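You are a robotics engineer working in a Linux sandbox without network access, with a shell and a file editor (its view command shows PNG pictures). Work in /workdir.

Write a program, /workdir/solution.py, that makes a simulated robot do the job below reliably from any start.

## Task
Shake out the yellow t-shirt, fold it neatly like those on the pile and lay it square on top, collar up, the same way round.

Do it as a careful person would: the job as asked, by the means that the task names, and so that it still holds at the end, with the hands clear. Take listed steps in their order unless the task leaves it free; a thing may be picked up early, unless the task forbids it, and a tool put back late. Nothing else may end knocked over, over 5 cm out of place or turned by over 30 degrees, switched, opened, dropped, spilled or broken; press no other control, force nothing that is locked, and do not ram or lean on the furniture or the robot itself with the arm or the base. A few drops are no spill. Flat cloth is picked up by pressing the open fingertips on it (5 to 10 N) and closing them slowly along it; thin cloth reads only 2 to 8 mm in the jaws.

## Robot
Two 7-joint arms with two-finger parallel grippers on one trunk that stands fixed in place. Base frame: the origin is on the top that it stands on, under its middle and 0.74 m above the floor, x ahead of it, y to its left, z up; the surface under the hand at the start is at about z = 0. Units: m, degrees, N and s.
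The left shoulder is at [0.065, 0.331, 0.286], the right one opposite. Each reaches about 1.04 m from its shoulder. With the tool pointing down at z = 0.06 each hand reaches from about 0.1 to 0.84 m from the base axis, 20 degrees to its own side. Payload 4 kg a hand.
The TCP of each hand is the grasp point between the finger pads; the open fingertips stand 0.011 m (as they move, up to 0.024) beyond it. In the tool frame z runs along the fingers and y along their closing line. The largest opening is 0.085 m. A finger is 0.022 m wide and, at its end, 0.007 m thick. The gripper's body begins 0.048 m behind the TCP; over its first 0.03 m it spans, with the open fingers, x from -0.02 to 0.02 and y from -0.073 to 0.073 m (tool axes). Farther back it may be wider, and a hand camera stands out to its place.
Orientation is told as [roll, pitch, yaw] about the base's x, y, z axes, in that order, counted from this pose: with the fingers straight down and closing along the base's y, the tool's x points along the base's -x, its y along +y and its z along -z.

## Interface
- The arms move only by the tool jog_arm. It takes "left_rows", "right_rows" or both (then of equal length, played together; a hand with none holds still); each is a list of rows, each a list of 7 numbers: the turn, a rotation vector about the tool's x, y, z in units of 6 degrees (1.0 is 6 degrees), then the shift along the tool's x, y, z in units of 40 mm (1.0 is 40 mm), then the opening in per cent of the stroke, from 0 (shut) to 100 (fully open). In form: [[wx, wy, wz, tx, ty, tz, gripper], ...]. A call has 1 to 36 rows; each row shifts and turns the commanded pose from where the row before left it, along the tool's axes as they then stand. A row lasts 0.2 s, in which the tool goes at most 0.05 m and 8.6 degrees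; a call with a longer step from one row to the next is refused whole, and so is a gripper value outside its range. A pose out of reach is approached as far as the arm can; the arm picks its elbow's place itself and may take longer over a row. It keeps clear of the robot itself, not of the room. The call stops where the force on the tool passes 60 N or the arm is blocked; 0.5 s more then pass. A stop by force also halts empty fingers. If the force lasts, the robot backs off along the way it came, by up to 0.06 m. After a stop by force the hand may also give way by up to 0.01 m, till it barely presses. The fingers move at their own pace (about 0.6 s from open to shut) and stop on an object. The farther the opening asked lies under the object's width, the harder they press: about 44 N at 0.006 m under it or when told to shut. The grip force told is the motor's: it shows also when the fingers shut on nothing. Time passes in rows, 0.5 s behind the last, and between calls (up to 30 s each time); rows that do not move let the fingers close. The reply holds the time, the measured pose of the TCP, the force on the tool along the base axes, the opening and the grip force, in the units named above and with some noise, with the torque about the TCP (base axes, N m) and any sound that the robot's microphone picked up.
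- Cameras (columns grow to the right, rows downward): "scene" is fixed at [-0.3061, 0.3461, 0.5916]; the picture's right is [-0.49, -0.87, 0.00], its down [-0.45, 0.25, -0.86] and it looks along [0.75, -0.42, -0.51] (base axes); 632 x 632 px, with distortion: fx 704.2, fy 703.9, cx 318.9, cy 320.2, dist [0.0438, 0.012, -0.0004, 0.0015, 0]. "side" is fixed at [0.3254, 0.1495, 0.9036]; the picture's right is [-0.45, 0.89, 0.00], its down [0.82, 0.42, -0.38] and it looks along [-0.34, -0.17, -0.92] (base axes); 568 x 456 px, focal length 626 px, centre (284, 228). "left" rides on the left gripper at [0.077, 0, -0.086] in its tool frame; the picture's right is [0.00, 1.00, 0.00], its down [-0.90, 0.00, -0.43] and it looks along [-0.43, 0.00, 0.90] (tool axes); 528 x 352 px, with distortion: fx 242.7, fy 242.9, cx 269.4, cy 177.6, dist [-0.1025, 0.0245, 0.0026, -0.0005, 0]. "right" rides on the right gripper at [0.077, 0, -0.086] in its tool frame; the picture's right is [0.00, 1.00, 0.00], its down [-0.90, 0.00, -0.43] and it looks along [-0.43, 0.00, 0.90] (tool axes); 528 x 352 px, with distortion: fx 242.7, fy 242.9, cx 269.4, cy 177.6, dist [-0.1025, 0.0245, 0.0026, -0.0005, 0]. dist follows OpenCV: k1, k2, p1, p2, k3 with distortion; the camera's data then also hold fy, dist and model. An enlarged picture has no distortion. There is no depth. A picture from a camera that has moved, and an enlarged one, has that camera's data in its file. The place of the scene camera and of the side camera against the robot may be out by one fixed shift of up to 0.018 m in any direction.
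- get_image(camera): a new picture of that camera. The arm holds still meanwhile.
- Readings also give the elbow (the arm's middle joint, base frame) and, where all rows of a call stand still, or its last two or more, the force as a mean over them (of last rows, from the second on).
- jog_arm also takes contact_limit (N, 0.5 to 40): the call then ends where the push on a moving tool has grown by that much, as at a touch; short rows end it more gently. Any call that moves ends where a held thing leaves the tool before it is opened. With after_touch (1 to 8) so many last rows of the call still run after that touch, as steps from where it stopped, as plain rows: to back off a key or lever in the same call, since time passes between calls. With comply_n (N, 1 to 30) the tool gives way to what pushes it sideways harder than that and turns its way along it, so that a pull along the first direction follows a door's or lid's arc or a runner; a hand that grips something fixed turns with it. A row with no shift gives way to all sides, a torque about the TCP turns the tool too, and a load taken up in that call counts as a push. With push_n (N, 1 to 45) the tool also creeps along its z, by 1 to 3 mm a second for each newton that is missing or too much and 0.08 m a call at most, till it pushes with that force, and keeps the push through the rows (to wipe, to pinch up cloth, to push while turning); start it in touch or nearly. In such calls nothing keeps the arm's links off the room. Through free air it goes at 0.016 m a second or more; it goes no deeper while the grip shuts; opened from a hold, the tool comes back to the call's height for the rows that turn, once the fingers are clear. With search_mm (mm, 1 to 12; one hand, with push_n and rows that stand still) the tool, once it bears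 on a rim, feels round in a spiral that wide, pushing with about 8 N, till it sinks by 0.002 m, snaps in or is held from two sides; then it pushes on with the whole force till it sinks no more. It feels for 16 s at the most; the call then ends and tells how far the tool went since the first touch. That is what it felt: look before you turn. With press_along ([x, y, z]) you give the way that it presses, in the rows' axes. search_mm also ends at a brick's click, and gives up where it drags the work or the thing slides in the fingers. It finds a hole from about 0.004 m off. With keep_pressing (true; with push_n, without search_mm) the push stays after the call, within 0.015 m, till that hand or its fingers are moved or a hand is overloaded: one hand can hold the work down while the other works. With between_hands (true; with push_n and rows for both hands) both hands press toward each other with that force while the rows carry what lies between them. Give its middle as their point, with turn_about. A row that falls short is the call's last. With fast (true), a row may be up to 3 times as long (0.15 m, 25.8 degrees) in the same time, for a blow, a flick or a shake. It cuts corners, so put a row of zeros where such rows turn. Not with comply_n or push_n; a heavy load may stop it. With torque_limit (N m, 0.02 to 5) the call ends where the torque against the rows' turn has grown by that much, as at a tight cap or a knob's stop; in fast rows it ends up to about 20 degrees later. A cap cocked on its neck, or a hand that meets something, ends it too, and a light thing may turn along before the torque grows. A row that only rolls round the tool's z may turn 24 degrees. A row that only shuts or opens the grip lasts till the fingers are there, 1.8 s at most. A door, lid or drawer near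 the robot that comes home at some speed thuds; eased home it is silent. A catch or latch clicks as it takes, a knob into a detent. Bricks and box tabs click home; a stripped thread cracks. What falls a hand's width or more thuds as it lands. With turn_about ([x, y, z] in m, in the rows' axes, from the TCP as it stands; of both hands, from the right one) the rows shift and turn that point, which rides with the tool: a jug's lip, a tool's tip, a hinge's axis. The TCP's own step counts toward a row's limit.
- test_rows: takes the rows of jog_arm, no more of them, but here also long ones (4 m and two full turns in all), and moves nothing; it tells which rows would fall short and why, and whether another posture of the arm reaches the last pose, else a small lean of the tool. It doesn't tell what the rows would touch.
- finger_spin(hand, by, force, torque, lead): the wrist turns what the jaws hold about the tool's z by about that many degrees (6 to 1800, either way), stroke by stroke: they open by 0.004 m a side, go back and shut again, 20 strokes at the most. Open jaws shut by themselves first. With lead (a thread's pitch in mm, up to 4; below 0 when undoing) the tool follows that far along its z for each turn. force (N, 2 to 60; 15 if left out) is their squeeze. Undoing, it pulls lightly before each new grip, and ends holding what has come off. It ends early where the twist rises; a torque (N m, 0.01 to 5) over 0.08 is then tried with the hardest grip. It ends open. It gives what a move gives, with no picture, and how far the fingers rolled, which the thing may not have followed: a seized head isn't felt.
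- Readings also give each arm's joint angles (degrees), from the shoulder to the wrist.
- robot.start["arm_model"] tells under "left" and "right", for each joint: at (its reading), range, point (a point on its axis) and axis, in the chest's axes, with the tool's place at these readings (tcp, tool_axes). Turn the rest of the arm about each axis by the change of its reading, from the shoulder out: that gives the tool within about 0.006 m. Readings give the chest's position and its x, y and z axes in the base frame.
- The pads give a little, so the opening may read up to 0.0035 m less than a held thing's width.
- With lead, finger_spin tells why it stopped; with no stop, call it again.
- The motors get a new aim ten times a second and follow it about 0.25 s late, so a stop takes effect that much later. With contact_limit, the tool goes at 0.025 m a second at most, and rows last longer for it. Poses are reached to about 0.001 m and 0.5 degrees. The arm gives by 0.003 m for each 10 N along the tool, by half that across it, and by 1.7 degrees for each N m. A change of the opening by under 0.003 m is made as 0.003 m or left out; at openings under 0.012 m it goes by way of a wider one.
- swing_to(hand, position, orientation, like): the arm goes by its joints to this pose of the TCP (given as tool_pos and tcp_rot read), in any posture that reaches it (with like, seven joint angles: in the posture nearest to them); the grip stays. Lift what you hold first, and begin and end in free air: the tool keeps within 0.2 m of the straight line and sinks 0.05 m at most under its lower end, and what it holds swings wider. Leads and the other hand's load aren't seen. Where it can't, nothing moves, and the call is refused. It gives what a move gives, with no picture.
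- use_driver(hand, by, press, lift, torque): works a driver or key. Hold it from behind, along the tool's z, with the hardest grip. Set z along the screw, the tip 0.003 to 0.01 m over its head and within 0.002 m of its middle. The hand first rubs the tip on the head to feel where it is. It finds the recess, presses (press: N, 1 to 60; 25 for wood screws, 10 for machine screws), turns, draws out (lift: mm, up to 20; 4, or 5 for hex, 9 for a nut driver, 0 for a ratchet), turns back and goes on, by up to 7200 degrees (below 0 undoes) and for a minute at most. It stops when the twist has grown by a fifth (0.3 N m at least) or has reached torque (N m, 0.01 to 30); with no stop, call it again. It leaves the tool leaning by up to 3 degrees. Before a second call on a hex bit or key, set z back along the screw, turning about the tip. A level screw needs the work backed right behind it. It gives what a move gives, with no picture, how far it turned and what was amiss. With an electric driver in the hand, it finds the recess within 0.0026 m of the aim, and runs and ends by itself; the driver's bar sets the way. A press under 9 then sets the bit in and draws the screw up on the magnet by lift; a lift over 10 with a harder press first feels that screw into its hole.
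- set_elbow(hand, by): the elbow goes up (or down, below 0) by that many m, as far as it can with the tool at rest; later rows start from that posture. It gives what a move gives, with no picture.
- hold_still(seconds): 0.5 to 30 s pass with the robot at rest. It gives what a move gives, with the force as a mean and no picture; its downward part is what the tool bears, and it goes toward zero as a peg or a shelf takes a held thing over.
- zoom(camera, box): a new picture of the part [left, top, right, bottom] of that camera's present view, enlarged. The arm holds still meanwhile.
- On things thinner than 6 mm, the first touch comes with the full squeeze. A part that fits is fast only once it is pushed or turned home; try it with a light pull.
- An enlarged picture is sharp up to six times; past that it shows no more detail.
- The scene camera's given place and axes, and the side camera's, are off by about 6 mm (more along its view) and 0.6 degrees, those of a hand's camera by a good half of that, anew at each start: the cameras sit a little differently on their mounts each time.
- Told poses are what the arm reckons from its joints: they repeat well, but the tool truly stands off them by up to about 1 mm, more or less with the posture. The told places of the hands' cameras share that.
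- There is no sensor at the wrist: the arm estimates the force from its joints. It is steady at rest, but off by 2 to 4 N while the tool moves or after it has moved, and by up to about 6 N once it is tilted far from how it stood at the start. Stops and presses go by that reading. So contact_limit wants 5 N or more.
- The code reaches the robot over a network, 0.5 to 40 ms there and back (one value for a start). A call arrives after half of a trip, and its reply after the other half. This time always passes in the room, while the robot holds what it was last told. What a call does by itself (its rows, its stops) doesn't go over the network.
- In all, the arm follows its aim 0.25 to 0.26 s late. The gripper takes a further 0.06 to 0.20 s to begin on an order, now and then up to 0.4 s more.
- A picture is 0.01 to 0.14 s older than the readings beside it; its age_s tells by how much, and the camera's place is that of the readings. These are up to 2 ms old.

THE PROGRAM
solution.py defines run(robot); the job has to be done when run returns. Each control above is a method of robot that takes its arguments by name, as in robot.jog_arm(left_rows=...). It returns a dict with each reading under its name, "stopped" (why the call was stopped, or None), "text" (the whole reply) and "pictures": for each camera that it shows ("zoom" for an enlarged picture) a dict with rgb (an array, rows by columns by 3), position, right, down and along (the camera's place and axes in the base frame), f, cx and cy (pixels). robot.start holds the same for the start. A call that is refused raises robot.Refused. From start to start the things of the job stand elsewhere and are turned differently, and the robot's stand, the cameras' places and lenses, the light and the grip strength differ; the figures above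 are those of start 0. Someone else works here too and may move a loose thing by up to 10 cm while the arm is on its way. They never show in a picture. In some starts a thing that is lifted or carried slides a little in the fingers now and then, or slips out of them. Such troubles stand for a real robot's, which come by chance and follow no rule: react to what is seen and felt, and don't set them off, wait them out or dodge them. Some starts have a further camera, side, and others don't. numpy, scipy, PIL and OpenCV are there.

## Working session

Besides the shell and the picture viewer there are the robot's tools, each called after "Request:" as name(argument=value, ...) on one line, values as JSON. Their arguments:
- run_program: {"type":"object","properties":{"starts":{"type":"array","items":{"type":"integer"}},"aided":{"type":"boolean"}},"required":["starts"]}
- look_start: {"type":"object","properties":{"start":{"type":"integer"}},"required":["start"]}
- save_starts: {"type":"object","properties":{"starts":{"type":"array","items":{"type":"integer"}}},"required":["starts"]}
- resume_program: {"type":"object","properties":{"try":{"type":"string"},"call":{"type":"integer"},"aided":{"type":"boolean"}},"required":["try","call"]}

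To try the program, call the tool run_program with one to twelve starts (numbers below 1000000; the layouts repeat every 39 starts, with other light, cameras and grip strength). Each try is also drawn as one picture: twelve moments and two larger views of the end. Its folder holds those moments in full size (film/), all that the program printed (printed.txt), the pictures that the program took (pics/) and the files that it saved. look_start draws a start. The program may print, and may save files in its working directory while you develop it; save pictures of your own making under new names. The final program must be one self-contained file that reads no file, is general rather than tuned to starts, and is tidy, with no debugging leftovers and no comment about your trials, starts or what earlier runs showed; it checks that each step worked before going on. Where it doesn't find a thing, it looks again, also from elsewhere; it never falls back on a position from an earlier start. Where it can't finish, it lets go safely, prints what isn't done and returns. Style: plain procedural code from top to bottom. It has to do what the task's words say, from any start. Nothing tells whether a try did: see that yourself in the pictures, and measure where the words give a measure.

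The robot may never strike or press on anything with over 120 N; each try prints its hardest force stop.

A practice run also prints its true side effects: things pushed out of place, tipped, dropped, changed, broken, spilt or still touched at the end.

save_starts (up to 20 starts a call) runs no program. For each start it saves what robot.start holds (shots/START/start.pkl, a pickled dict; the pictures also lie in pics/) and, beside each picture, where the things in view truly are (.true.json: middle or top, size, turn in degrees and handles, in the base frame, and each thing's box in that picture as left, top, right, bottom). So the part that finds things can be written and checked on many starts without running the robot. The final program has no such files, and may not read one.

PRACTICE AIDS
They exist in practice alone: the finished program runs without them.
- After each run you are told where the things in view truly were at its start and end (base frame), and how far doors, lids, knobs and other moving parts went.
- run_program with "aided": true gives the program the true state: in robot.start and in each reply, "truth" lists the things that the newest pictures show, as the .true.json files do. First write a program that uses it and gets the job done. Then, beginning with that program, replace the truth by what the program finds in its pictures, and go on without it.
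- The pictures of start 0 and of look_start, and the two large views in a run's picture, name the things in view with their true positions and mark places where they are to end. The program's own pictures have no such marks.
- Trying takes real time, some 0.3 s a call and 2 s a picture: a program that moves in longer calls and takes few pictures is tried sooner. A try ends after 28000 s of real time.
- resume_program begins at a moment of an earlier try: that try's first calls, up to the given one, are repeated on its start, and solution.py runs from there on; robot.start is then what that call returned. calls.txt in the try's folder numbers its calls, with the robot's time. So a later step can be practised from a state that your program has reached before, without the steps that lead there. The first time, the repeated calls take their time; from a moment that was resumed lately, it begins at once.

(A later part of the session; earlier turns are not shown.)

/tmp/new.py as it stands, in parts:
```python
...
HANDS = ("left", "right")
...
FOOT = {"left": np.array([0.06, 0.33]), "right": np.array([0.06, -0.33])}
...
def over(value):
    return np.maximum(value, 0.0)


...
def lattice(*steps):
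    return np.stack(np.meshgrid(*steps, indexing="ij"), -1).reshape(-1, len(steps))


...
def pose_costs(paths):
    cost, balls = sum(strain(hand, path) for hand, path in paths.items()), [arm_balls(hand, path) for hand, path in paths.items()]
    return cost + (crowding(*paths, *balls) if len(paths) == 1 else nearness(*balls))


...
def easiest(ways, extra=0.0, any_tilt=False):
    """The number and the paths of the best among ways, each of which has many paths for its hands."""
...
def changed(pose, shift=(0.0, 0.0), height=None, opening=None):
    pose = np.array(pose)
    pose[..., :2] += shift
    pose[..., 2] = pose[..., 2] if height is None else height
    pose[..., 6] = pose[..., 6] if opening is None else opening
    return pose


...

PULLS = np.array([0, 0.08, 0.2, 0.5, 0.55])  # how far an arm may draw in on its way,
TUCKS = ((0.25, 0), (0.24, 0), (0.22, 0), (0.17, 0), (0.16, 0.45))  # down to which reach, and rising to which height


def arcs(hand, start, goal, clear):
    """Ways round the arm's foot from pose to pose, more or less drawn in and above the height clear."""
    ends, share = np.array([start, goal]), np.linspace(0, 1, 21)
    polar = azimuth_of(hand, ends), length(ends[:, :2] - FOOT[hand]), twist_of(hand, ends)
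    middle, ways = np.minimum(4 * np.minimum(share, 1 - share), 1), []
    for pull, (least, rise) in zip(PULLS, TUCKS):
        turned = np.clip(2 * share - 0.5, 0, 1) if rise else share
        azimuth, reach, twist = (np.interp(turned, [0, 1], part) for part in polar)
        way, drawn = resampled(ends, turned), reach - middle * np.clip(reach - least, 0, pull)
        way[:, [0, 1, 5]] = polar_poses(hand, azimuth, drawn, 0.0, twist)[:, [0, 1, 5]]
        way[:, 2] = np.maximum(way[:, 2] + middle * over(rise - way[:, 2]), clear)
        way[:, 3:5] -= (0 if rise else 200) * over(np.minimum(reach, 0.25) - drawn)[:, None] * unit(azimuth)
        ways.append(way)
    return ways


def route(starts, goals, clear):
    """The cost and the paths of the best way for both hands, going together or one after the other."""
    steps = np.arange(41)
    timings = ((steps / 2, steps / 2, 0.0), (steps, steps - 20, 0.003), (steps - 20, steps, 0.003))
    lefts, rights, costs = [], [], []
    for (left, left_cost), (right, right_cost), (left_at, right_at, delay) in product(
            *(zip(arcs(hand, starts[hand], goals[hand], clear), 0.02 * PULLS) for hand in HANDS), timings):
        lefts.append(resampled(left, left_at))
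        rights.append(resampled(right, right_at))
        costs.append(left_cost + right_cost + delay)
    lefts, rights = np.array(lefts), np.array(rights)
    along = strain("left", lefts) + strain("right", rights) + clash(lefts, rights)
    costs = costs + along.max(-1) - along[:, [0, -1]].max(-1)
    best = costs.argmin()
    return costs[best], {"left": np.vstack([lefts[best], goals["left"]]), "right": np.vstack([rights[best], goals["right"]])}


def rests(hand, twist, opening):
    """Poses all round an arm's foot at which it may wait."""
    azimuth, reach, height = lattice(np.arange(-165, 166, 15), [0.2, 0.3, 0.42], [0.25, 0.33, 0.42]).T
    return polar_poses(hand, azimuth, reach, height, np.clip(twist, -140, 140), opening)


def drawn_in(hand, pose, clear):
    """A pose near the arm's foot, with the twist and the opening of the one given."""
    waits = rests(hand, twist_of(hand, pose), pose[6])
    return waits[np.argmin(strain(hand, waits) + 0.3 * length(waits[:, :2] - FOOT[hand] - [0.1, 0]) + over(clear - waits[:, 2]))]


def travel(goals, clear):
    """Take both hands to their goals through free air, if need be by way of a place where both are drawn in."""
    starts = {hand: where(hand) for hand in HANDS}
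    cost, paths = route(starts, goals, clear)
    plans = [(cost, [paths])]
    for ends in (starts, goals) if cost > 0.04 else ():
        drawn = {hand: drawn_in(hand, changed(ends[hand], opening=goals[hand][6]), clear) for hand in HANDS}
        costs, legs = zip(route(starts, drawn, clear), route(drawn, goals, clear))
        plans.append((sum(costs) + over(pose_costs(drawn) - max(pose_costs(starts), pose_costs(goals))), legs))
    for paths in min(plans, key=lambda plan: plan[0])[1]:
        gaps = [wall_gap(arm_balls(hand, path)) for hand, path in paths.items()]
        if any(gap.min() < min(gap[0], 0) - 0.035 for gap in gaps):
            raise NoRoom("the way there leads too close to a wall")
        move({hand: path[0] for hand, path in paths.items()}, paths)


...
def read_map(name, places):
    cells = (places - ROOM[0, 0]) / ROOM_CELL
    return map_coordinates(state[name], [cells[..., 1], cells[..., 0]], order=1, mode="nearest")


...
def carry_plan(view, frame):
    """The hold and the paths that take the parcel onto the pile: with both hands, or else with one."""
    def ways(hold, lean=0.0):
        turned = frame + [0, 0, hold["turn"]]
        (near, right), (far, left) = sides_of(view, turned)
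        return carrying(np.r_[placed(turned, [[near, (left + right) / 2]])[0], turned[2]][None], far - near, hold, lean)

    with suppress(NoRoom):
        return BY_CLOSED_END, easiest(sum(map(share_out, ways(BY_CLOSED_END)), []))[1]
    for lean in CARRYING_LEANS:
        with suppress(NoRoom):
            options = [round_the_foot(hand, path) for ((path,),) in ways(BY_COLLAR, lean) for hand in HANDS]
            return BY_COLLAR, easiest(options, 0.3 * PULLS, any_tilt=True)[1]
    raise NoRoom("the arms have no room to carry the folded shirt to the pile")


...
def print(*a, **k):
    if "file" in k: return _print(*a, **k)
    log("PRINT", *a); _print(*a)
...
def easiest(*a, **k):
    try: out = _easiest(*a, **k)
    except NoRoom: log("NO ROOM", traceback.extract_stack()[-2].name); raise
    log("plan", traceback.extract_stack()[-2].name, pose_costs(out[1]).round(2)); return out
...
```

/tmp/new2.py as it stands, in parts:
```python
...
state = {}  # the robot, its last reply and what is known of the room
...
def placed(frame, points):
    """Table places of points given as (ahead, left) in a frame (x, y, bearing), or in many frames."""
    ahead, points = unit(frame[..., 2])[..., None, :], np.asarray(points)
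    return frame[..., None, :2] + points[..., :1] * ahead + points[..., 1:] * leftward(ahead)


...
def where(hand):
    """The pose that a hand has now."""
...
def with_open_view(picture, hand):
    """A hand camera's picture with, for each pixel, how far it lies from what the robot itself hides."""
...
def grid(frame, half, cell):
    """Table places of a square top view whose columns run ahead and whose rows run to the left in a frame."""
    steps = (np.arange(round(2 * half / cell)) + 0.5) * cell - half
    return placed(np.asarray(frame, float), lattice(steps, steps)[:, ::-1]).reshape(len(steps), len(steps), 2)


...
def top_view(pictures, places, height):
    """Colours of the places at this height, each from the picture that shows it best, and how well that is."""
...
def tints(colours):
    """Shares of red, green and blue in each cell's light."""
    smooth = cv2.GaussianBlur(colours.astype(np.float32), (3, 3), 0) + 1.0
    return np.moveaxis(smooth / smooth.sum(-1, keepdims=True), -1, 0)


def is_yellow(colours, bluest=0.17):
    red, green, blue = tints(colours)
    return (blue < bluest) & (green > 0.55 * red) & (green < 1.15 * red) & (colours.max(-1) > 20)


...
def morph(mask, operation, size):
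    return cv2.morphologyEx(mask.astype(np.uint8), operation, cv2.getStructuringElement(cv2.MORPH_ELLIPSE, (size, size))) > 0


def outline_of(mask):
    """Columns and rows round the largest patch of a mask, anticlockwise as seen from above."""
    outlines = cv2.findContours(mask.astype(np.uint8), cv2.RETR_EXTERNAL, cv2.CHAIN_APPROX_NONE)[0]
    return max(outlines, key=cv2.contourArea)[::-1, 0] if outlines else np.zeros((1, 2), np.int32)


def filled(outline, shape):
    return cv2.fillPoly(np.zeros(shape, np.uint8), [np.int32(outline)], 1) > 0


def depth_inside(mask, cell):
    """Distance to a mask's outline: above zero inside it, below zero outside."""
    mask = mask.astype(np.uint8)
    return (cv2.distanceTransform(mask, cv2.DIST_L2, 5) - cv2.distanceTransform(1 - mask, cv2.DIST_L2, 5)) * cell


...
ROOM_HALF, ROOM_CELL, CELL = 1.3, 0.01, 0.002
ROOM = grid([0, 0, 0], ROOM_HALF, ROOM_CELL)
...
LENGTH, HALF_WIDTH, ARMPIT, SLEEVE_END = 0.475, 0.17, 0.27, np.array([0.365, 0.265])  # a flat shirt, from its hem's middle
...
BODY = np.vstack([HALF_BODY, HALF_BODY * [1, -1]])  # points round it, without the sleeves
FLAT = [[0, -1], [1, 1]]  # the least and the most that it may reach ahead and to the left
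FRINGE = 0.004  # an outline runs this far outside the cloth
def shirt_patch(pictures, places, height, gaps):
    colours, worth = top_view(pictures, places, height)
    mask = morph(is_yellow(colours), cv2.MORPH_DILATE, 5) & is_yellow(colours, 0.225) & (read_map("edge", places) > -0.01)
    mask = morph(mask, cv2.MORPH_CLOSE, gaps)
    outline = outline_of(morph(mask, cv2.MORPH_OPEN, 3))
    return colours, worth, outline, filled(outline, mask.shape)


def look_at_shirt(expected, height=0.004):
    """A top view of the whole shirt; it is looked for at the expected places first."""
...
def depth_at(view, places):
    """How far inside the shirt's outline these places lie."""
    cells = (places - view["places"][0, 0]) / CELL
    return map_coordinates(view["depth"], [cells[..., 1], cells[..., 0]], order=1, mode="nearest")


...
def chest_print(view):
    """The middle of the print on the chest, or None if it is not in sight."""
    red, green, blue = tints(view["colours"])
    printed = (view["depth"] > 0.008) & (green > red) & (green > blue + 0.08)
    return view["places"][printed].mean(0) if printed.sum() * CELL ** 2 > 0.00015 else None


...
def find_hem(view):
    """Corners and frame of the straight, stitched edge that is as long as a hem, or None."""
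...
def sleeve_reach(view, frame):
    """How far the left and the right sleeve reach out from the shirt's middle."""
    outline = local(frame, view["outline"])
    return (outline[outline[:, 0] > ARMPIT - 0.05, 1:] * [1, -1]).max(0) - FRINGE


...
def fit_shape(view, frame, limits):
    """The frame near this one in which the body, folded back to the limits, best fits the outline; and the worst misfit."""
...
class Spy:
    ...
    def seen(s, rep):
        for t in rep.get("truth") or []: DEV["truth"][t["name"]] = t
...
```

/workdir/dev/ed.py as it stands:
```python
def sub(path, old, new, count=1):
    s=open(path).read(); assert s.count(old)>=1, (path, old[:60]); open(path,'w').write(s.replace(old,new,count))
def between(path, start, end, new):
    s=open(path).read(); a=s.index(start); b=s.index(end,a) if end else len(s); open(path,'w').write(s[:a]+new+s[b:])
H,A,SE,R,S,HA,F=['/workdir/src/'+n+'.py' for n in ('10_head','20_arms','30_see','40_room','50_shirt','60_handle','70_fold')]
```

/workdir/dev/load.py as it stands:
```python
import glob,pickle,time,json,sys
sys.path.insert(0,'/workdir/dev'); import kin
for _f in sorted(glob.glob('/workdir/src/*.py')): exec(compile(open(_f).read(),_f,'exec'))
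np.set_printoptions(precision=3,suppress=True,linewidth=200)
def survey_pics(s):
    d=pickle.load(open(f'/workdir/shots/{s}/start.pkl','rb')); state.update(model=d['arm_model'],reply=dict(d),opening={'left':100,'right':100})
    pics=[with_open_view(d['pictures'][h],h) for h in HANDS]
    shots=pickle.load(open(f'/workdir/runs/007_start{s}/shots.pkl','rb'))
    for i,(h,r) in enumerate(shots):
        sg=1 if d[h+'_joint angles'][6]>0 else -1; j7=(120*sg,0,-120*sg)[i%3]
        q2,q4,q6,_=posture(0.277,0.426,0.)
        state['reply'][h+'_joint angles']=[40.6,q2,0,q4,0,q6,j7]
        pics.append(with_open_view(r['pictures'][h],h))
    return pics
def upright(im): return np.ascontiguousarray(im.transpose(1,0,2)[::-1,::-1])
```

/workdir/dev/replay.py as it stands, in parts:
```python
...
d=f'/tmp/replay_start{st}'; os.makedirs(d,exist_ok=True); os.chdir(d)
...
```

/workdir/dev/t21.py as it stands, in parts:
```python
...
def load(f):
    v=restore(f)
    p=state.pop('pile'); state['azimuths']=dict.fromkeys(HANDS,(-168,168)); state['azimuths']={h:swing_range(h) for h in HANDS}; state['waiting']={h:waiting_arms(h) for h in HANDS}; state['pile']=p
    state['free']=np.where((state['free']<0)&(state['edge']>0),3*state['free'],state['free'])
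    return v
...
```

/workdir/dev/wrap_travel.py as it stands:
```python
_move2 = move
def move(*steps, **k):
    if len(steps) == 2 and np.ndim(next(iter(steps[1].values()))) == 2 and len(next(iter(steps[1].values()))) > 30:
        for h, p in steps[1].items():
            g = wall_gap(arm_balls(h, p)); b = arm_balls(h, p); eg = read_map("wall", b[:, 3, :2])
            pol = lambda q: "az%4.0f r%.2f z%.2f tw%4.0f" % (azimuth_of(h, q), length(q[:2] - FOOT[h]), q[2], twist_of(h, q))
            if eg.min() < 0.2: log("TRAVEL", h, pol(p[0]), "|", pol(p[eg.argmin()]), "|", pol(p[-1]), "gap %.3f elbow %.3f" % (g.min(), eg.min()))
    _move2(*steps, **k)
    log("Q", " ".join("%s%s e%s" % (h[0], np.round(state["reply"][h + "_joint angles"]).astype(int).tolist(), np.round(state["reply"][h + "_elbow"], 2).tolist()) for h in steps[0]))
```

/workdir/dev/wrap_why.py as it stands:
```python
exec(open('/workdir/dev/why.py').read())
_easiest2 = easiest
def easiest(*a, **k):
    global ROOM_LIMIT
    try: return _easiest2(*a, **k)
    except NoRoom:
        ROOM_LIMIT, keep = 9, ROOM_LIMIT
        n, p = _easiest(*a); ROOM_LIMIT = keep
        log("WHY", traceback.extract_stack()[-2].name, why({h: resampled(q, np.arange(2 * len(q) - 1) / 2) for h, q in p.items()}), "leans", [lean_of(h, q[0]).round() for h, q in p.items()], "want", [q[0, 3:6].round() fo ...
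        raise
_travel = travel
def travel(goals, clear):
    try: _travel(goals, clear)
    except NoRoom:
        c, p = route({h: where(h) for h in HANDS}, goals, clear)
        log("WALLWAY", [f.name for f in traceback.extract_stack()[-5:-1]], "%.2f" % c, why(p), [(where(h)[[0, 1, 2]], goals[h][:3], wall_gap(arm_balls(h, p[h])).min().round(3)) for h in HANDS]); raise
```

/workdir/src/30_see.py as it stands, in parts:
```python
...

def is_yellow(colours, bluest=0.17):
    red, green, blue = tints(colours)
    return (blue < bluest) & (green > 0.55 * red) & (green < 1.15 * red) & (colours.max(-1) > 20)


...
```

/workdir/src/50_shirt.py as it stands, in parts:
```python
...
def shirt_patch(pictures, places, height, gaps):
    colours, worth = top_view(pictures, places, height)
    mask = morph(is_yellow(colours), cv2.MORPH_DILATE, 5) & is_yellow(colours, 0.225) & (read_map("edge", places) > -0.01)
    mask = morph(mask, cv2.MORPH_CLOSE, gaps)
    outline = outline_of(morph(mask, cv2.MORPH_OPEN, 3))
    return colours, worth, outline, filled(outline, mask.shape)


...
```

```bash
cd /workdir; cp -r src old/src_034b 2>/dev/null; python3 - <<'E'
exec(open('/workdir/dev/ed.py').read())
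sub(A,'''PULLS = np.array([0, 0.08, 0.2, 0.5, 0.55])  # how far an arm may draw in on its way,
TUCKS = ((0.25, 0), (0.24, 0), (0.22, 0), (0.17, 0), (0.16, 0.45))  # down to which reach, and rising to which height
''','''PULLS = np.array([0, 0.08, 0.2, 0.5, 0.55, -0.15])  # how far an arm may draw in on its way (below zero: reach out),
TUCKS = ((0.25, 0), (0.24, 0), (0.22, 0), (0.17, 0), (0.16, 0.45), (0.34, 0))  # to which reach, and rising to which height
''')
sub(A,"reach - middle * np.clip(reach - least, 0, pull)","reach - middle * np.clip(reach - least, *sorted([0, pull]))")
sub(A,"clear), 0.02 * PULLS) for hand","clear), 0.02 * np.abs(PULLS)) for hand")
sub(F,"easiest(options, 0.3 * PULLS, any_tilt=True)","easiest(options, 0.3 * np.abs(PULLS), any_tilt=True)")
sub(A,'''    """Poses all round an arm's foot at which it may wait."""
    azimuth, reach, height = lattice(np.arange(-165, 166, 15), [0.2, 0.3, 0.42], [0.25, 0.33, 0.42]).T
''','''    """Poses all round an arm's foot at which it may wait; beside a wall it draws in less, as that swings its elbow back."""
    nearest = 0.2 if read_map("wall", FOOT[hand][None])[0] > 0.2 else 0.26
    azimuth, reach, height = lattice(np.arange(-165, 166, 15), [nearest, 0.3, 0.42], [0.25, 0.33, 0.42]).T
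''')
sub(A,'''    """Take both hands to their goals through free air, if need be by way of a place where both are drawn in."""''','''    """Take both hands to their goals through free air, if need be by way of a stop at which one or both are drawn in."""''')
sub(A,'''    for ends in (starts, goals) if cost > 0.04 else ():
        drawn = {hand: drawn_in(hand, changed(ends[hand], opening=goals[hand][6]), clear) for hand in HANDS}
        costs, legs = zip(route(starts, drawn, clear), route(drawn, goals, clear))
        plans.append((sum(costs) + over(pose_costs(drawn) - max(pose_costs(starts), pose_costs(goals))), legs))
''','''    if cost > 0.04:
        stops = [{hand: drawn_in(hand, changed(ends[hand], opening=goals[hand][6]), clear) for hand in HANDS} for ends in (starts, goals)]
        for stop in stops + [{**goals, hand: stops[1][hand]} for hand in HANDS]:
            costs, legs = zip(route(starts, stop, clear), route(stop, goals, clear))
            plans.append((sum(costs) + over(pose_costs(stop) - max(pose_costs(starts), pose_costs(goals))), legs))
''')
E
cat src/*.py dev/wrap.py dev/wrap_why.py dev/wrap_travel.py > /tmp/new.py; (python3 dev/replay.py runs/034_start407178 13 > /tmp/r1.txt 2>&1; grep -E "PIC|TRAVEL|REST" /tmp/replay_start407178/log.txt | tail -n 7| cut -c1-260; cat /tmp/r1.txt) & 
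python3 - <<'E'
import json,glob,numpy as np
for f in sorted(glob.glob('/workdir/runs/034_start55744/pics/*.json'))[10:]:
    p=json.load(open(f)); print(f.split('/')[-1][:5],np.round(p['position'],2).tolist(),end='; ')
E
wait
```

```text
015_l [0.33, 0.1, 0.53]; 018_l [0.28, 0.23, 0.53]; 022_r [0.41, -0.4, 0.52]; 031_r [0.46, -0.33, 0.52]; 034_l [0.39, 0.17, 0.56]; 051_l [0.4, 0.13, 0.56]; 067_l [0.41, 0.13, 0.56]; 083_l [0.5, 0.16, 0.56]; 087_r [0.31, 0.29, 0.57]; 106_l [0.45, 0.28, 0.56]; 109_r [0.36, 0.14, 0.56]; 111_l [0.3, 0.47, 0.56]; 116_l [0.51, 0.4, 0.23]; 131_r [0.44, -0.01, 0.56]; 135_r [0.37, 0.21, 0.57]; 138_l [0.2, 0.09, 0.56]; 153_r [0.43, 0.08, 0.56]; 156_r [0.22, -0.05, 0.56]; 160_l [0.46, 0.27, 0.23]; 173_r [0.44, -0.01, 0.56]; 177_r [0.37, 0.21, 0.57]; 180_l [0.2, 0.09, 0.56]; 198_l [0.45, 0.28, 0.56]; 200_l [0.28, 0.41, 0.56]; 202_l [0.51, 0.39, 0.56]; 207_l [0.55, 0.39, 0.23]; 222_r [0.44, -0.01, 0.56]; 224_r [0.37, 0.2, 0.57]; 227_l [0.2, 0.09, 0.56]; 243_l [0.46, 0.28, 0.56]; 245_r [0.36, 0.14, 0.56]; 247_l [0.3, 0.47, 0.56]; 251_l [0.51, 0.41, 0.23]; 265_r [0.44, -0.01, 0.56]; 267_r [0.37, 0.21, 0.57]; 270_l [0.2, 0.09, 0.56]; 282_r [0.49, 0.16, 0.57]; 300_l [0.52, 0.33, 0.56]; 302_r [0.32, 0.11, 0.56]; 304_l [0.31, 0.44, 0.56]; 318_l [0.44, 0.01, 0.56]; 320_l [0.2, 0.11, 0.56]; 324_l [0.19, -0.16, 0.56]; 341_r [0.41, 0.13, 0.56]; 343_r [0.35, 0.26, 0.57]; 357_l [0.52, 0.33, 0.56]; 359_r [0.32, 0.11, 0.56]; 373_r [0.4, 0.17, 0.57]; 387_r [0.43, 0.08, 0.56]; 390_r [0.32, 0.29, 0.57]; 404_r [0.41, 0.13, 0.56]; 407_l [0.36, 0.46, 0.56]; 409_r [0.51, 0.02, 0.56]; 412_l [0.51, 0.32, 0.23]; 427_r [0.44, -0.01, 0.56]; 429_r [0.37, 0.21, 0.57]; 432_l [0.2, 0.09, 0.56]; 447_l [0.44, 0.1, 0.56]; 451_l [0.26, -0.14, 0.56]; 453_l [0.49, 0.23, 0.23]; 465_r [0.44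, -0.01, 0.56]; 468_r [0.37, 0.21, 0.57]; 472_l [0.2, 0.09, 0.56]; 475_l [0.62, 0.22, 0.23]; 480_r [0.43, 0.04, 0.56]; 482_l [0.26, 0.14, 0.56]; 485_l [0.34, 0.42, 0.23]; 492_r [0.17, 0.12, 0.56]; 496_l [0.43, 0.28, 0.24]; 503_l [0.38, 0.01, 0.56]; 505_r [0.4, -0.4, 0.52]; 507_l [0.31, 0.1, 0.23]; 517_l [0.32, -0.29, 0.57];    38    2 #16 PIC 023_right.png right off 0.001
   45    5 #22 PIC 031_right.png right off 0.004
   45   43 #23 TRAVEL left az -90 r0.42 z0.42 tw-120 | az -75 r0.30 z0.25 tw-120 | az -75 r0.30 z0.25 tw-120 gap 0.026 elbow 0.116
   47   43 #24 PIC 035_right.png right off 0.001
   47   44 #25 TRAVEL left az -75 r0.30 z0.25 tw-120 | az -60 r0.30 z0.25 tw-120 | az -60 r0.30 z0.25 tw-120 gap 0.025 elbow 0.115
   50   44 #26 TRAVEL left az -60 r0.30 z0.25 tw-120 | az -60 r0.30 z0.25 tw-120 | az -15 r0.42 z0.25 tw-120 gap 0.025 elbow 0.115
   58   44 #28 PIC 044_right.png right off 0.113
CRASH SystemError('other way')
```

```bash
cd /workdir; cat dev/seq.py; cat dev/t21.py; cat runs/034_start55744/printed.txt runs/034_start244533/printed.txt
```

```text
# top views of all saved pictures of a clean run: python3 dev/seq.py out cols px run_dirs...
import sys
a=sys.argv[1:]; sys.argv=sys.argv[:1]
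exec(open('/workdir/dev/ends.py').read().split("if __name__")[0])
cols,px=int(a[1]),int(a[2]); tiles=[]
for r in a[3:]:
    for f in sorted(glob.glob(r+'/pics/*.png')):
        n=int(f.split('/')[-1][:3])
        if n<30: continue
        p=pic(f); pl=np.ascontiguousarray(grid([0.33,0.02,-90],0.42,0.84/px)[::-1]); im=np.ascontiguousarray(top_view([p],pl,0.004)[0])
        if is_yellow(im).mean()<0.02: continue
        cv2.putText(im,'%d%s'%(n,f.split('_')[-1][0]),(2,12),0,0.45,(255,255,255),1); tiles.append(im)
    while len(tiles)%cols: tiles.append(tiles[0]*0)
cv2.imwrite(a[0],np.vstack([np.hstack(tiles[i:i+cols]) for i in range(0,len(tiles),cols)])[...,::-1])
# replay the decision at saved views: python3 dev/t21.py view.pkl ...
exec(open('/workdir/dev/load.py').read()); exec(open('/workdir/dev/why.py').read())
import os; src=open('/workdir/dev/wrap.py').read(); exec(src[src.index('def restore'):src.index('_run = run')])
class Go(Exception): pass
def pinch(paths,*a,**k): raise Go(paths)
_e=easiest
def easiest(*a,**k):
    global ROOM_LIMIT
    try: return _e(*a,**k)
    except NoRoom:
        ROOM_LIMIT,keep=9,ROOM_LIMIT; n,p=_e(*a); ROOM_LIMIT=keep
        print('    WHY',pose_costs(p).round(2),why({h:resampled(q,np.arange(2*len(q)-1)/2) for h,q in p.items()}),[q[0,:2] for q in p.values()]); raise
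def load(f):
    v=restore(f)
    p=state.pop('pile'); state['azimuths']=dict.fromkeys(HANDS,(-168,168)); state['azimuths']={h:swing_range(h) for h in HANDS}; state['waiting']={h:waiting_arms(h) for h in HANDS}; state['pile']=p
    state['free']=np.where((state['free']<0)&(state['edge']>0),3*state['free'],state['free'])
    return v
if __name__=='__main__':
  for f in sys.argv[1:]:
    v=load(f); print(f[5:],state['holds'][-3:],'far %.2f'%length(np.subtract(*far_ends(v))),'area %.3f'%v['area'],state['azimuths'] if f==sys.argv[1] else '')
    for lay,a in choices(v):
        t=time.time()
        try: lay(v,*a)
        except NoRoom: print('   ',lay.__name__,'no room')
        except Go as g: print('   ',lay.__name__,'OK',pose_costs(g.args[0]).max().round(3),'%.0f s'%(time.time()-t)); break
The yellow shirt lies folded on the pile.
not done: the shirt could not be spread out
The job is not done: the yellow shirt does not lie neatly folded on the pile.
```

```bash
cd /workdir; (python3 dev/replay.py runs/034_start55744 10 > /tmp/r1.txt 2>&1 & python3 dev/replay.py runs/034_start244533 15 > /tmp/r2.txt 2>&1; wait); tail -qn1 /tmp/r1.txt /tmp/r2.txt; grep -E "PIC|pile " /tmp/replay_start55744/log.txt | tail -3 | cut -c1-200;  grep -E "PIC|pile " /tmp/replay_start244533/log.txt | tail -5 | cut -c1-200
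cat > dev/rv.py <<'E'
# views from the saved pictures of a clean run, with the room of a replay
exec(open('/workdir/dev/load.py').read())
from PIL import Image
def room(st): state.update(pickle.load(open(f'/tmp/replay_start{st}/state.pkl','rb')))
def pic_of(run,n):
    f=glob.glob(f'/workdir/runs/{run}/pics/{n:03d}_*.png')[0]; p=json.load(open(f[:-4]+'.json')); p['rgb']=np.array(Image.open(f).convert('RGB'))
    for k in ('position','right','down','along'): p[k]=np.array(p[k])
    global arm_points
    keep=arm_points; arm_points=lambda h: np.array([[*FOOT[h],0],[*FOOT[h],0.286]]); p=with_open_view(p,'left'); arm_points=keep
    return p
def view_of(run,ns,height=0.004):
    global cover
    ps=[pic_of(run,n) for n in ns]; keep=cover; cover=lambda *a,**k: ps
    v=look_at_shirt(ROOM[0],height); cover=keep; return v
def draw(v,frame=None,shape=FLAT,marks=()):
    im=np.ascontiguousarray(v['colours'].copy()); px=lambda p: np.int32((np.asarray(p)-v['places'][0,0])/CELL)
    cv2.polylines(im,[px(v['outline'])],True,(255,255,255),1)
    if frame is not None:
        for p in px(placed(frame,np.clip(BODY,*shape))): cv2.circle(im,tuple(map(int,p)),2,(255,0,0),-1)
    for p in marks: cv2.circle(im,tuple(map(int,px(p))),5,(0,255,0),1)
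    return upright(im)
E
cat > /tmp/a.py <<'E'
exec(open('/workdir/dev/rv.py').read()); room(55744); T=[]
print(state['pile'], state['flat places'][0][np.argsort(state['flat places'][1])[:6]], np.sort(state['flat places'][1])[:6])
for ns in ((131,135,138),(173,177,180),(222,224,227),(265,267,270),(427,429,432),(465,468,472)):
    v=view_of('034_start55744',ns); h=find_hem(v); fr=h[1] if h else state['flat places'][0][np.argmin(state['flat places'][1])]
    fr,mis=fit_shape(v,fr,FLAT); d=depth_at(v,placed(fr,BODY))-FRINGE; sl=(BODY[:,0]>ARMPIT)&(np.abs(BODY[:,1])==HALF_WIDTH); m=np.where(sl,over(-d),np.abs(d))
    print(ns,fr,'mis %.3f'%mis,BODY[m.argmax()],d[m.argmax()].round(3),sleeve_reach(v,fr),chest_print(v)); T.append(draw(v,fr))
cv2.imwrite('/workdir/v/a.png',np.vstack([np.hstack(T[:3]),np.hstack(T[3:])])[...,::-1])
E
python3 /tmp/a.py
```

```text
CRASH SystemError('end')
CRASH SystemError('end')
   37    5 #17 pile {'frame': array([ 0.345, -0.319,  3.013]), 'size': array([0.232, 0.21 ]), 'height': np.float64(0.055000000000000014)} {}
   44    6 #22 PIC 031_right.png right off 0.002
   44    6 #23 pile {'frame': array([ 0.345, -0.323,  0.   ]), 'size': array([0.226, 0.206]), 'height': 0.057} {}
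   55    6 #27 pile {'frame': array([ -0.132,  -0.193, -45.   ]), 'size': array([0.226, 0.204]), 'height': 0.057} {}
   57   42 #28 PIC 040_left.png left off 0.002
   90   45 #40 PIC 056_left.png left off 0.001
  123   49 #52 PIC 074_left.png left off 0.001
  152   60 #65 PIC 096_left.png left off 0.001
{'frame': array([ 0.345, -0.323,  0.   ]), 'size': array([0.226, 0.206]), 'height': 0.057} [[   0.439    0.283 -123.93 ]
 [   0.442    0.283 -124.464]
 [   0.441    0.284 -124.152]
 [   0.437    0.286 -123.509]
 [   0.449    0.277 -123.976]
 [   0.438    0.287 -123.426]] [0.425 0.427 0.429 0.431 0.432 0.435]
(131, 135, 138) [  0.462   0.262 237.86 ] mis 0.026 [ 0.43 -0.15] -0.026 [0.18  0.199] None
(173, 177, 180) [  0.45    0.265 237.416] mis 0.021 [ 0.457 -0.09 ] -0.021 [0.184 0.194] None
(222, 224, 227) [  0.46    0.264 234.029] mis 0.032 [ 0.457 -0.09 ] -0.032 [0.186 0.189] None
(265, 267, 270) [  0.449   0.263 236.282] mis 0.026 [ 0.439 -0.13 ] -0.026 [0.186 0.203] None
(427, 429, 432) [  0.438   0.277 240.068] mis 0.026 [0.   0.14] -0.026 [0.181 0.171] None
(465, 468, 472) [  0.446   0.268 235.597] mis 0.016 [0.   0.05] -0.016 [0.246 0.187] None
```

View /workdir/v/a.png

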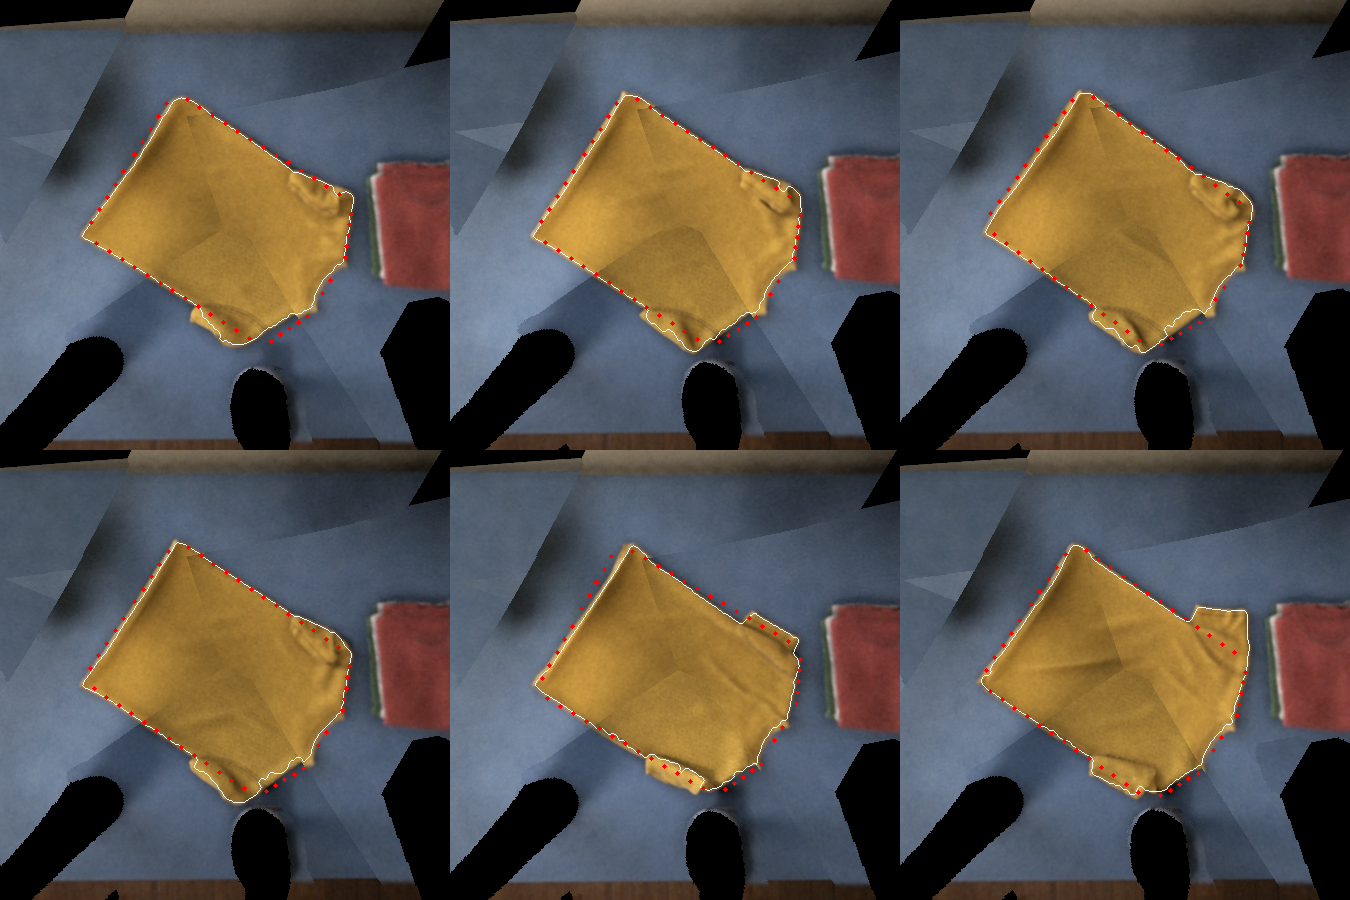

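```bash
cd /workdir; cat > /tmp/b.py <<'E'
exec(open('/workdir/dev/load.py').read())
from PIL import Image
out=[]
for r in sorted(glob.glob('/workdir/runs/034_*'))+sorted(glob.glob('/workdir/runs/033_*'))+sorted(glob.glob('/workdir/runs/032_*'))+sorted(glob.glob('/workdir/runs/031_*')):
    for h in HANDS:
        fs=sorted(glob.glob(r+f'/pics/*_{h}.png'))[6:][::2][:10]; B=[];Tb=[];G=[]
        for f in fs:
            im=np.array(Image.open(f).convert('RGB'))[:200]; red,green,blue=tints(im)
            m=morph((blue<0.26)&(green>0.66*red)&(green<1.0*red)&(im.max(-1)>40),cv2.MORPH_ERODE,9)
            if m.sum()>3000: B.append(blue[m]); G.append((green/red)[m])
            t=morph((blue>red),cv2.MORPH_ERODE,7); Tb.append(blue[t])
        if B: out.append((np.percentile(np.concatenate(B),[5,50,95,99.5]).round(3).tolist(),np.median(np.concatenate(G)).round(2),np.median(np.concatenate(Tb)).round(3),r[14:],h[0]))
out.sort(key=lambda o:o[0][1])
for o in out[:4]+out[4:-14:8]+out[-14:]: print(*o)
print(len(out))
E
python3 /tmp/b.py
```

```text
[0.116, 0.13, 0.258, 0.259] 0.69 0.346 033_start231 l
[0.123, 0.132, 0.257, 0.259] 0.68 0.354 033_start202 l
[0.12, 0.132, 0.251, 0.255] 0.73 0.354 032_start164 l
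[0.119, 0.132, 0.247, 0.256] 0.72 0.353 032_start175 r
[0.123, 0.132, 0.254, 0.257] 0.69 0.355 031_start135 r
[0.119, 0.135, 0.15, 0.247] 0.73 0.377 034_start17043 r
[0.127, 0.139, 0.243, 0.257] 0.73 0.364 031_start124 l
[0.131, 0.143, 0.243, 0.256] 0.74 0.368 031_start134 r
[0.129, 0.144, 0.217, 0.253] 0.72 0.373 031_start117 r
[0.134, 0.148, 0.221, 0.244] 0.74 0.378 034_start308368 r
[0.133, 0.15, 0.216, 0.235] 0.75 0.375 033_start198 r
[0.142, 0.152, 0.211, 0.239] 0.75 0.379 034_start17043 l
[0.141, 0.155, 0.22, 0.253] 0.77 0.386 033_start209 l
[0.147, 0.159, 0.179, 0.198] 0.75 0.391 034_start434444 l
[0.146, 0.162, 0.22, 0.243] 0.78 0.371 032_start183 r
[0.149, 0.163, 0.216, 0.247] 0.79 0.392 031_start126 r
[0.136, 0.164, 0.253, 0.257] 0.8 0.381 034_start296403 l
[0.121, 0.164, 0.244, 0.254] 0.79 0.386 034_start296403 r
[0.144, 0.164, 0.249, 0.254] 0.82 0.392 032_start167 l
[0.156, 0.166, 0.19, 0.215] 0.8 0.394 034_start458804 l
[0.13, 0.167, 0.256, 0.258] 0.79 0.385 032_start165 l
[0.154, 0.168, 0.2, 0.249] 0.84 0.404 034_start244533 l
[0.158, 0.168, 0.196, 0.207] 0.82 0.398 034_start244533 r
[0.15, 0.182, 0.227, 0.236] 0.75 0.394 031_start136 l
[0.139, 0.194, 0.237, 0.251] 0.73 0.378 031_start140 r
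[0.151, 0.203, 0.231, 0.242] 0.71 0.392 031_start144 l
[0.132, 0.236, 0.257, 0.259] 0.79 0.349 033_start204 r
[0.13, 0.236, 0.255, 0.258] 0.83 0.366 031_start147 r
96
```

```bash
cd /workdir; grep -n "is_yellow\|is_cloth" src/*.py | cut -c1-170; python3 - <<'E'
exec(open('/workdir/dev/ed.py').read())
sub(S,'''    mask = morph(is_yellow(colours), cv2.MORPH_DILATE, 5) & is_yellow(colours, 0.225) & (read_map("edge", places) > -0.01)
    mask = morph(mask, cv2.MORPH_CLOSE, gaps)
''','''    on_table = read_map("edge", places) > -0.01
    usual = np.median(np.r_[0.15, tints(colours)[2][is_yellow(colours) & on_table]])  # the shirt's share of blue in this light
    mask = morph(is_yellow(colours, usual + 0.045), cv2.MORPH_DILATE, 5) & is_yellow(colours, usual + 0.08) & on_table
    mask = morph(mask, cv2.MORPH_CLOSE, gaps)
''')
sub(SE,"def is_yellow(colours, bluest=0.17):","def is_yellow(colours, bluest=0.2):")
E
cat > /tmp/c.py <<'E'
exec(open('/workdir/dev/rv.py').read())
def old_patch(pictures, places, height, gaps):
    colours, worth = top_view(pictures, places, height)
    mask = morph(is_yellow(colours,0.17), cv2.MORPH_DILATE, 5) & is_yellow(colours, 0.225) & (read_map("edge", places) > -0.01)
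    mask = morph(mask, cv2.MORPH_CLOSE, gaps); outline = outline_of(morph(mask, cv2.MORPH_OPEN, 3))
    return colours, worth, outline, filled(outline, mask.shape)
fs=sorted(glob.glob('/workdir/runs/03[0-3]_*/view*.pkl'))[int(sys.argv[1])::2]; res=[]
for f in fs:
    d=pickle.load(open(f,'rb')); state.update(d['room'])
    for p in d['pictures']: p['open']=np.float32(p['open'])
    pl=grid([*d['middle'],0],0.36,CELL); c,w,o1,m1=old_patch(d['pictures'],pl,d['height'],7); _,_,o2,m2=shirt_patch(d['pictures'],pl,d['height'],7)
    gain=(depth_inside(m1,CELL)*-1*m2).max(); loss=(depth_inside(m2,CELL)*-1*m1).max()
    u=np.median(tints(c)[2][m2]) if m2.any() else 0
    im=np.ascontiguousarray(c); cv2.polylines(im,[np.int32(o1)],True,(255,255,255),1); cv2.polylines(im,[np.int32(o2)],True,(255,0,255),1)
    res.append((gain,loss,u,f[14:],upright(im)))
pickle.dump(res,open(f'/tmp/c{sys.argv[1]}.pkl','wb'))
E
python3 /tmp/c.py 0 & python3 /tmp/c.py 1; wait; python3 - <<'E'
import pickle,numpy as np,cv2
R=pickle.load(open('/tmp/c0.pkl','rb'))+pickle.load(open('/tmp/c1.pkl','rb')); print(len(R))
g=np.array([r[0] for r in R]); l=np.array([r[1] for r in R]); print('gain',np.percentile(g,[50,75,90,95,99,100]).round(3),'loss',np.percentile(l,[50,75,90,95,99,100]).round(3))
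T=[];seen={}
for r in sorted(R,key=lambda r:-r[0]):
    k=r[3].split('/')[0]; seen[k]=seen.get(k,0)+1
    if seen[k]>2: continue
    im=r[4].copy(); cv2.putText(im,'%s %.3f u%.3f'%(r[3][9:].replace('view','').replace('.pkl',''),r[0],r[2]),(3,14),0,0.5,(255,255,255),1); T.append(im)
    if len(T)==14: break
for r in sorted(R,key=lambda r:-r[1])[:2]:
    im=r[4].copy(); cv2.putText(im,'LOSS %s %.3f u%.3f'%(r[3][9:],r[1],r[2]),(3,14),0,0.45,(255,255,255),1); T.append(im)
cv2.imwrite('/workdir/v/a.png',np.vstack([np.hstack(T[i:i+4]) for i in range(0,16,4)])[...,::-1])
E
```

```text
src/30_see.py:126:def is_yellow(colours, bluest=0.17):
src/40_room.py:103:def creases(colours, is_cloth, near, far):
src/40_room.py:105:    light, cloth = np.log(colours.sum(-1) + 9.0), morph(is_cloth(colours), cv2.MORPH_ERODE, 7) * 1.0
src/40_room.py:110:def collar_mark(pictures, frame, reach, height, is_cloth):
src/40_room.py:112:    dark = np.clip(creases(top_view(pictures, grid(frame, 0.16, CELL), height)[0], is_cloth, 1.5, 3), -0.04, 0.04)
src/50_shirt.py:13:    mask = morph(is_yellow(colours), cv2.MORPH_DILATE, 5) & is_yellow(colours, 0.225) & (read_map("edge", places) > -0.01)
src/50_shirt.py:51:    depth, yellow = depth_at(view, places), is_yellow(colours)
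406
gain [0.004 0.008 0.013 0.019 0.026 0.165] loss [0.    0.002 0.002 0.002 0.003 0.003]
```

View /workdir/v/a.png

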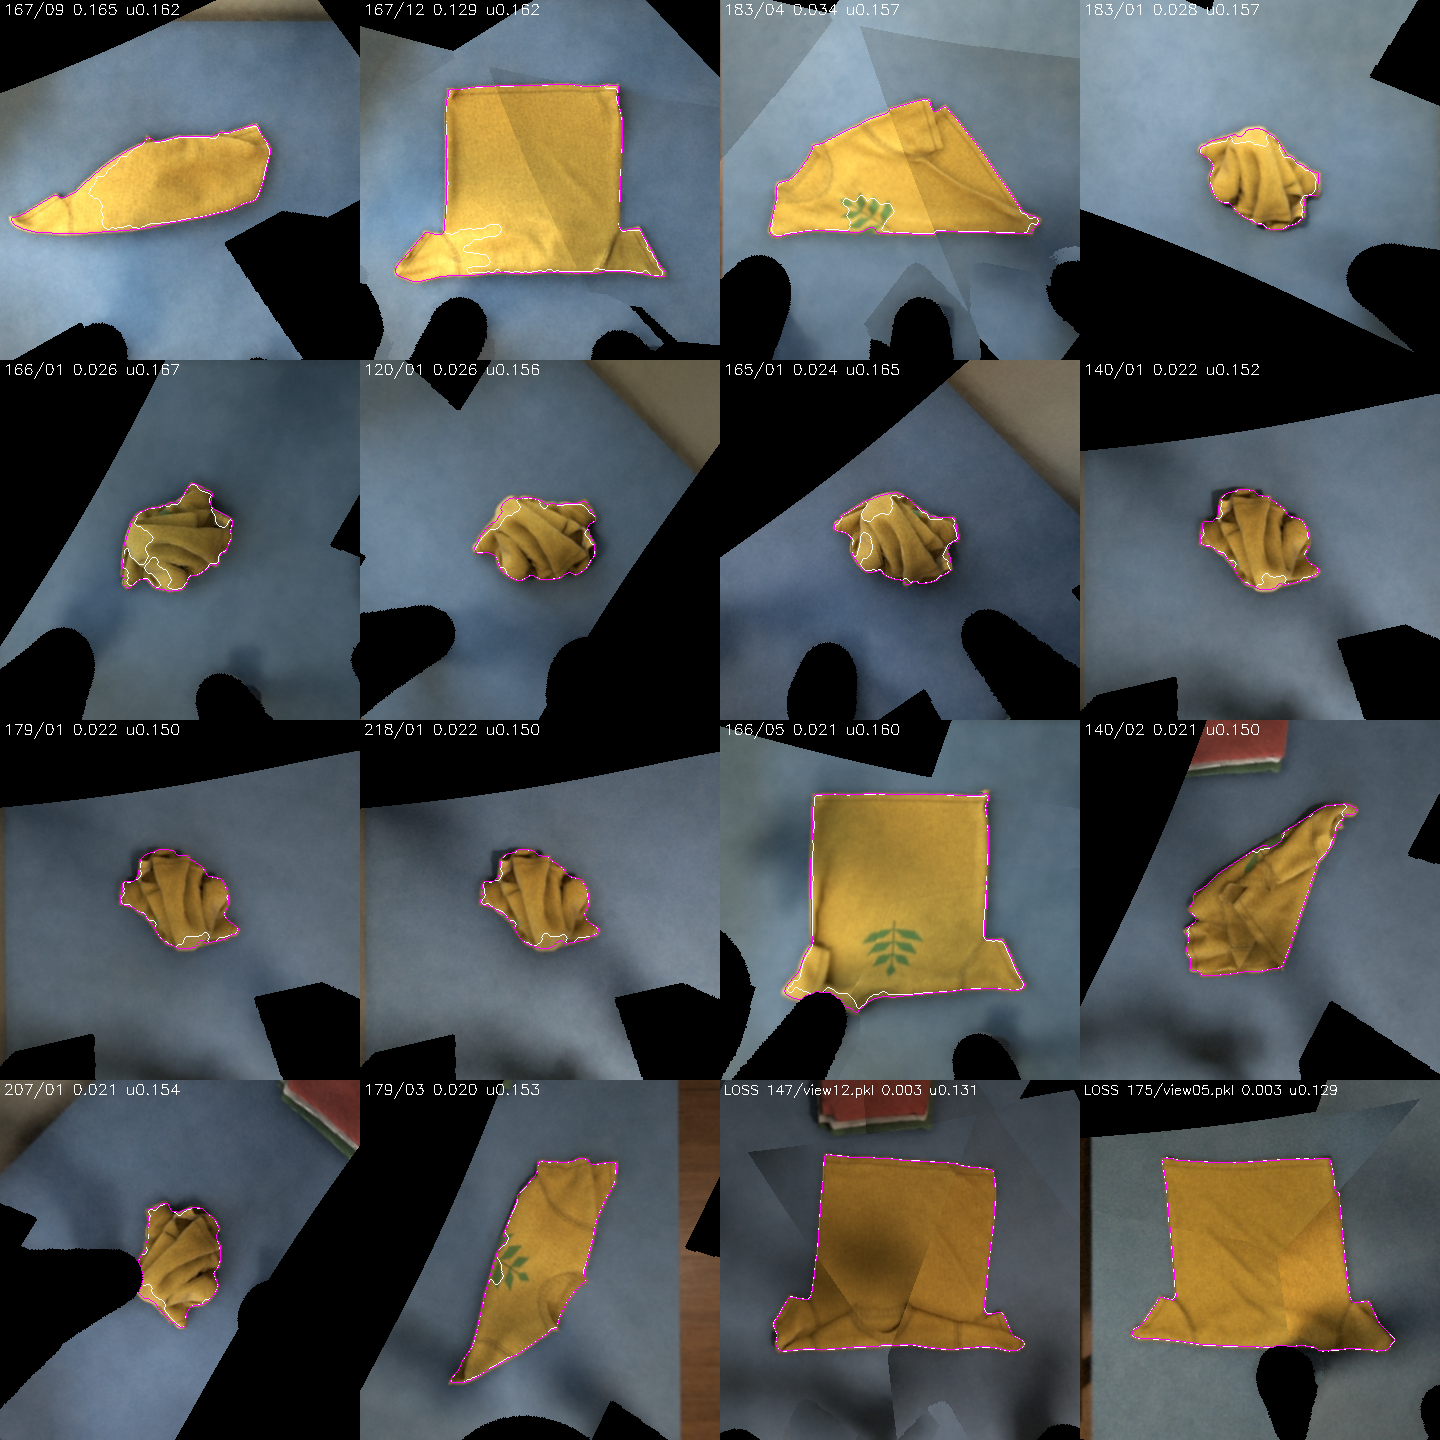

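```bash
cd /workdir; python3 - <<'E'
s=open('/tmp/c.py').read()
a=s.index('def old_patch'); b=s.index('fs=sorted')
s=s[:a]+'''old_patch=shirt_patch
src=open('/workdir/src/50_shirt.py').read(); src=src[src.index('def shirt_patch'):src.index('def look_at_shirt')].replace('0.045','0.07').replace('usual + 0.08','usual + 0.085'); exec(src)
'''+s[b:]
open('/tmp/c2.py','w').write(s)
E
python3 /tmp/c2.py 0 & python3 /tmp/c2.py 1; wait; python3 - <<'E'
import pickle,numpy as np,cv2
R=pickle.load(open('/tmp/c0.pkl','rb'))+pickle.load(open('/tmp/c1.pkl','rb')); print(len(R))
g=np.array([r[0] for r in R]); l=np.array([r[1] for r in R]); print('gain',np.percentile(g,[50,75,90,95,99,100]).round(3),'loss',np.percentile(l,[50,75,90,95,99,100]).round(3))
T=[];seen={}
for r in sorted(R,key=lambda r:-r[0]):
    k=r[3].split('/')[0]; seen[k]=seen.get(k,0)+1
    if seen[k]>2: continue
    im=r[4].copy(); cv2.putText(im,'%s %.3f u%.3f'%(r[3][9:].replace('view','').replace('.pkl',''),r[0],r[2]),(3,14),0,0.5,(255,255,255),1); T.append(im)
    if len(T)==8: break
cv2.imwrite('/workdir/v/a.png',np.vstack([np.hstack(T[i:i+4]) for i in range(0,8,4)])[...,::-1])
E
sed -i 's/^cv2.imwrite.*//' /tmp/a.py; python3 /tmp/a.py | tail -6
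```

```text
406
gain [0.002 0.002 0.004 0.006 0.011 0.013] loss [0. 0. 0. 0. 0. 0.]
(131, 135, 138) [  0.462   0.263 237.948] mis 0.024 [ 0.43 -0.15] -0.024 [0.181 0.201] None
(173, 177, 180) [  0.452   0.264 236.589] mis 0.017 [ 0.457 -0.09 ] -0.017 [0.189 0.193] None
(222, 224, 227) [  0.456   0.264 235.017] mis 0.016 [ 0.466 -0.07 ] -0.016 [0.184 0.194] None
(265, 267, 270) [  0.447   0.264 237.004] mis 0.016 [ 0.457 -0.09 ] -0.016 [0.184 0.206] None
(427, 429, 432) [  0.442   0.273 237.308] mis 0.017 [ 0.457 -0.09 ] -0.017 [0.195 0.185] None
(465, 468, 472) [  0.444   0.268 235.925] mis 0.013 [0.   0.05] -0.013 [0.247 0.189] None
```

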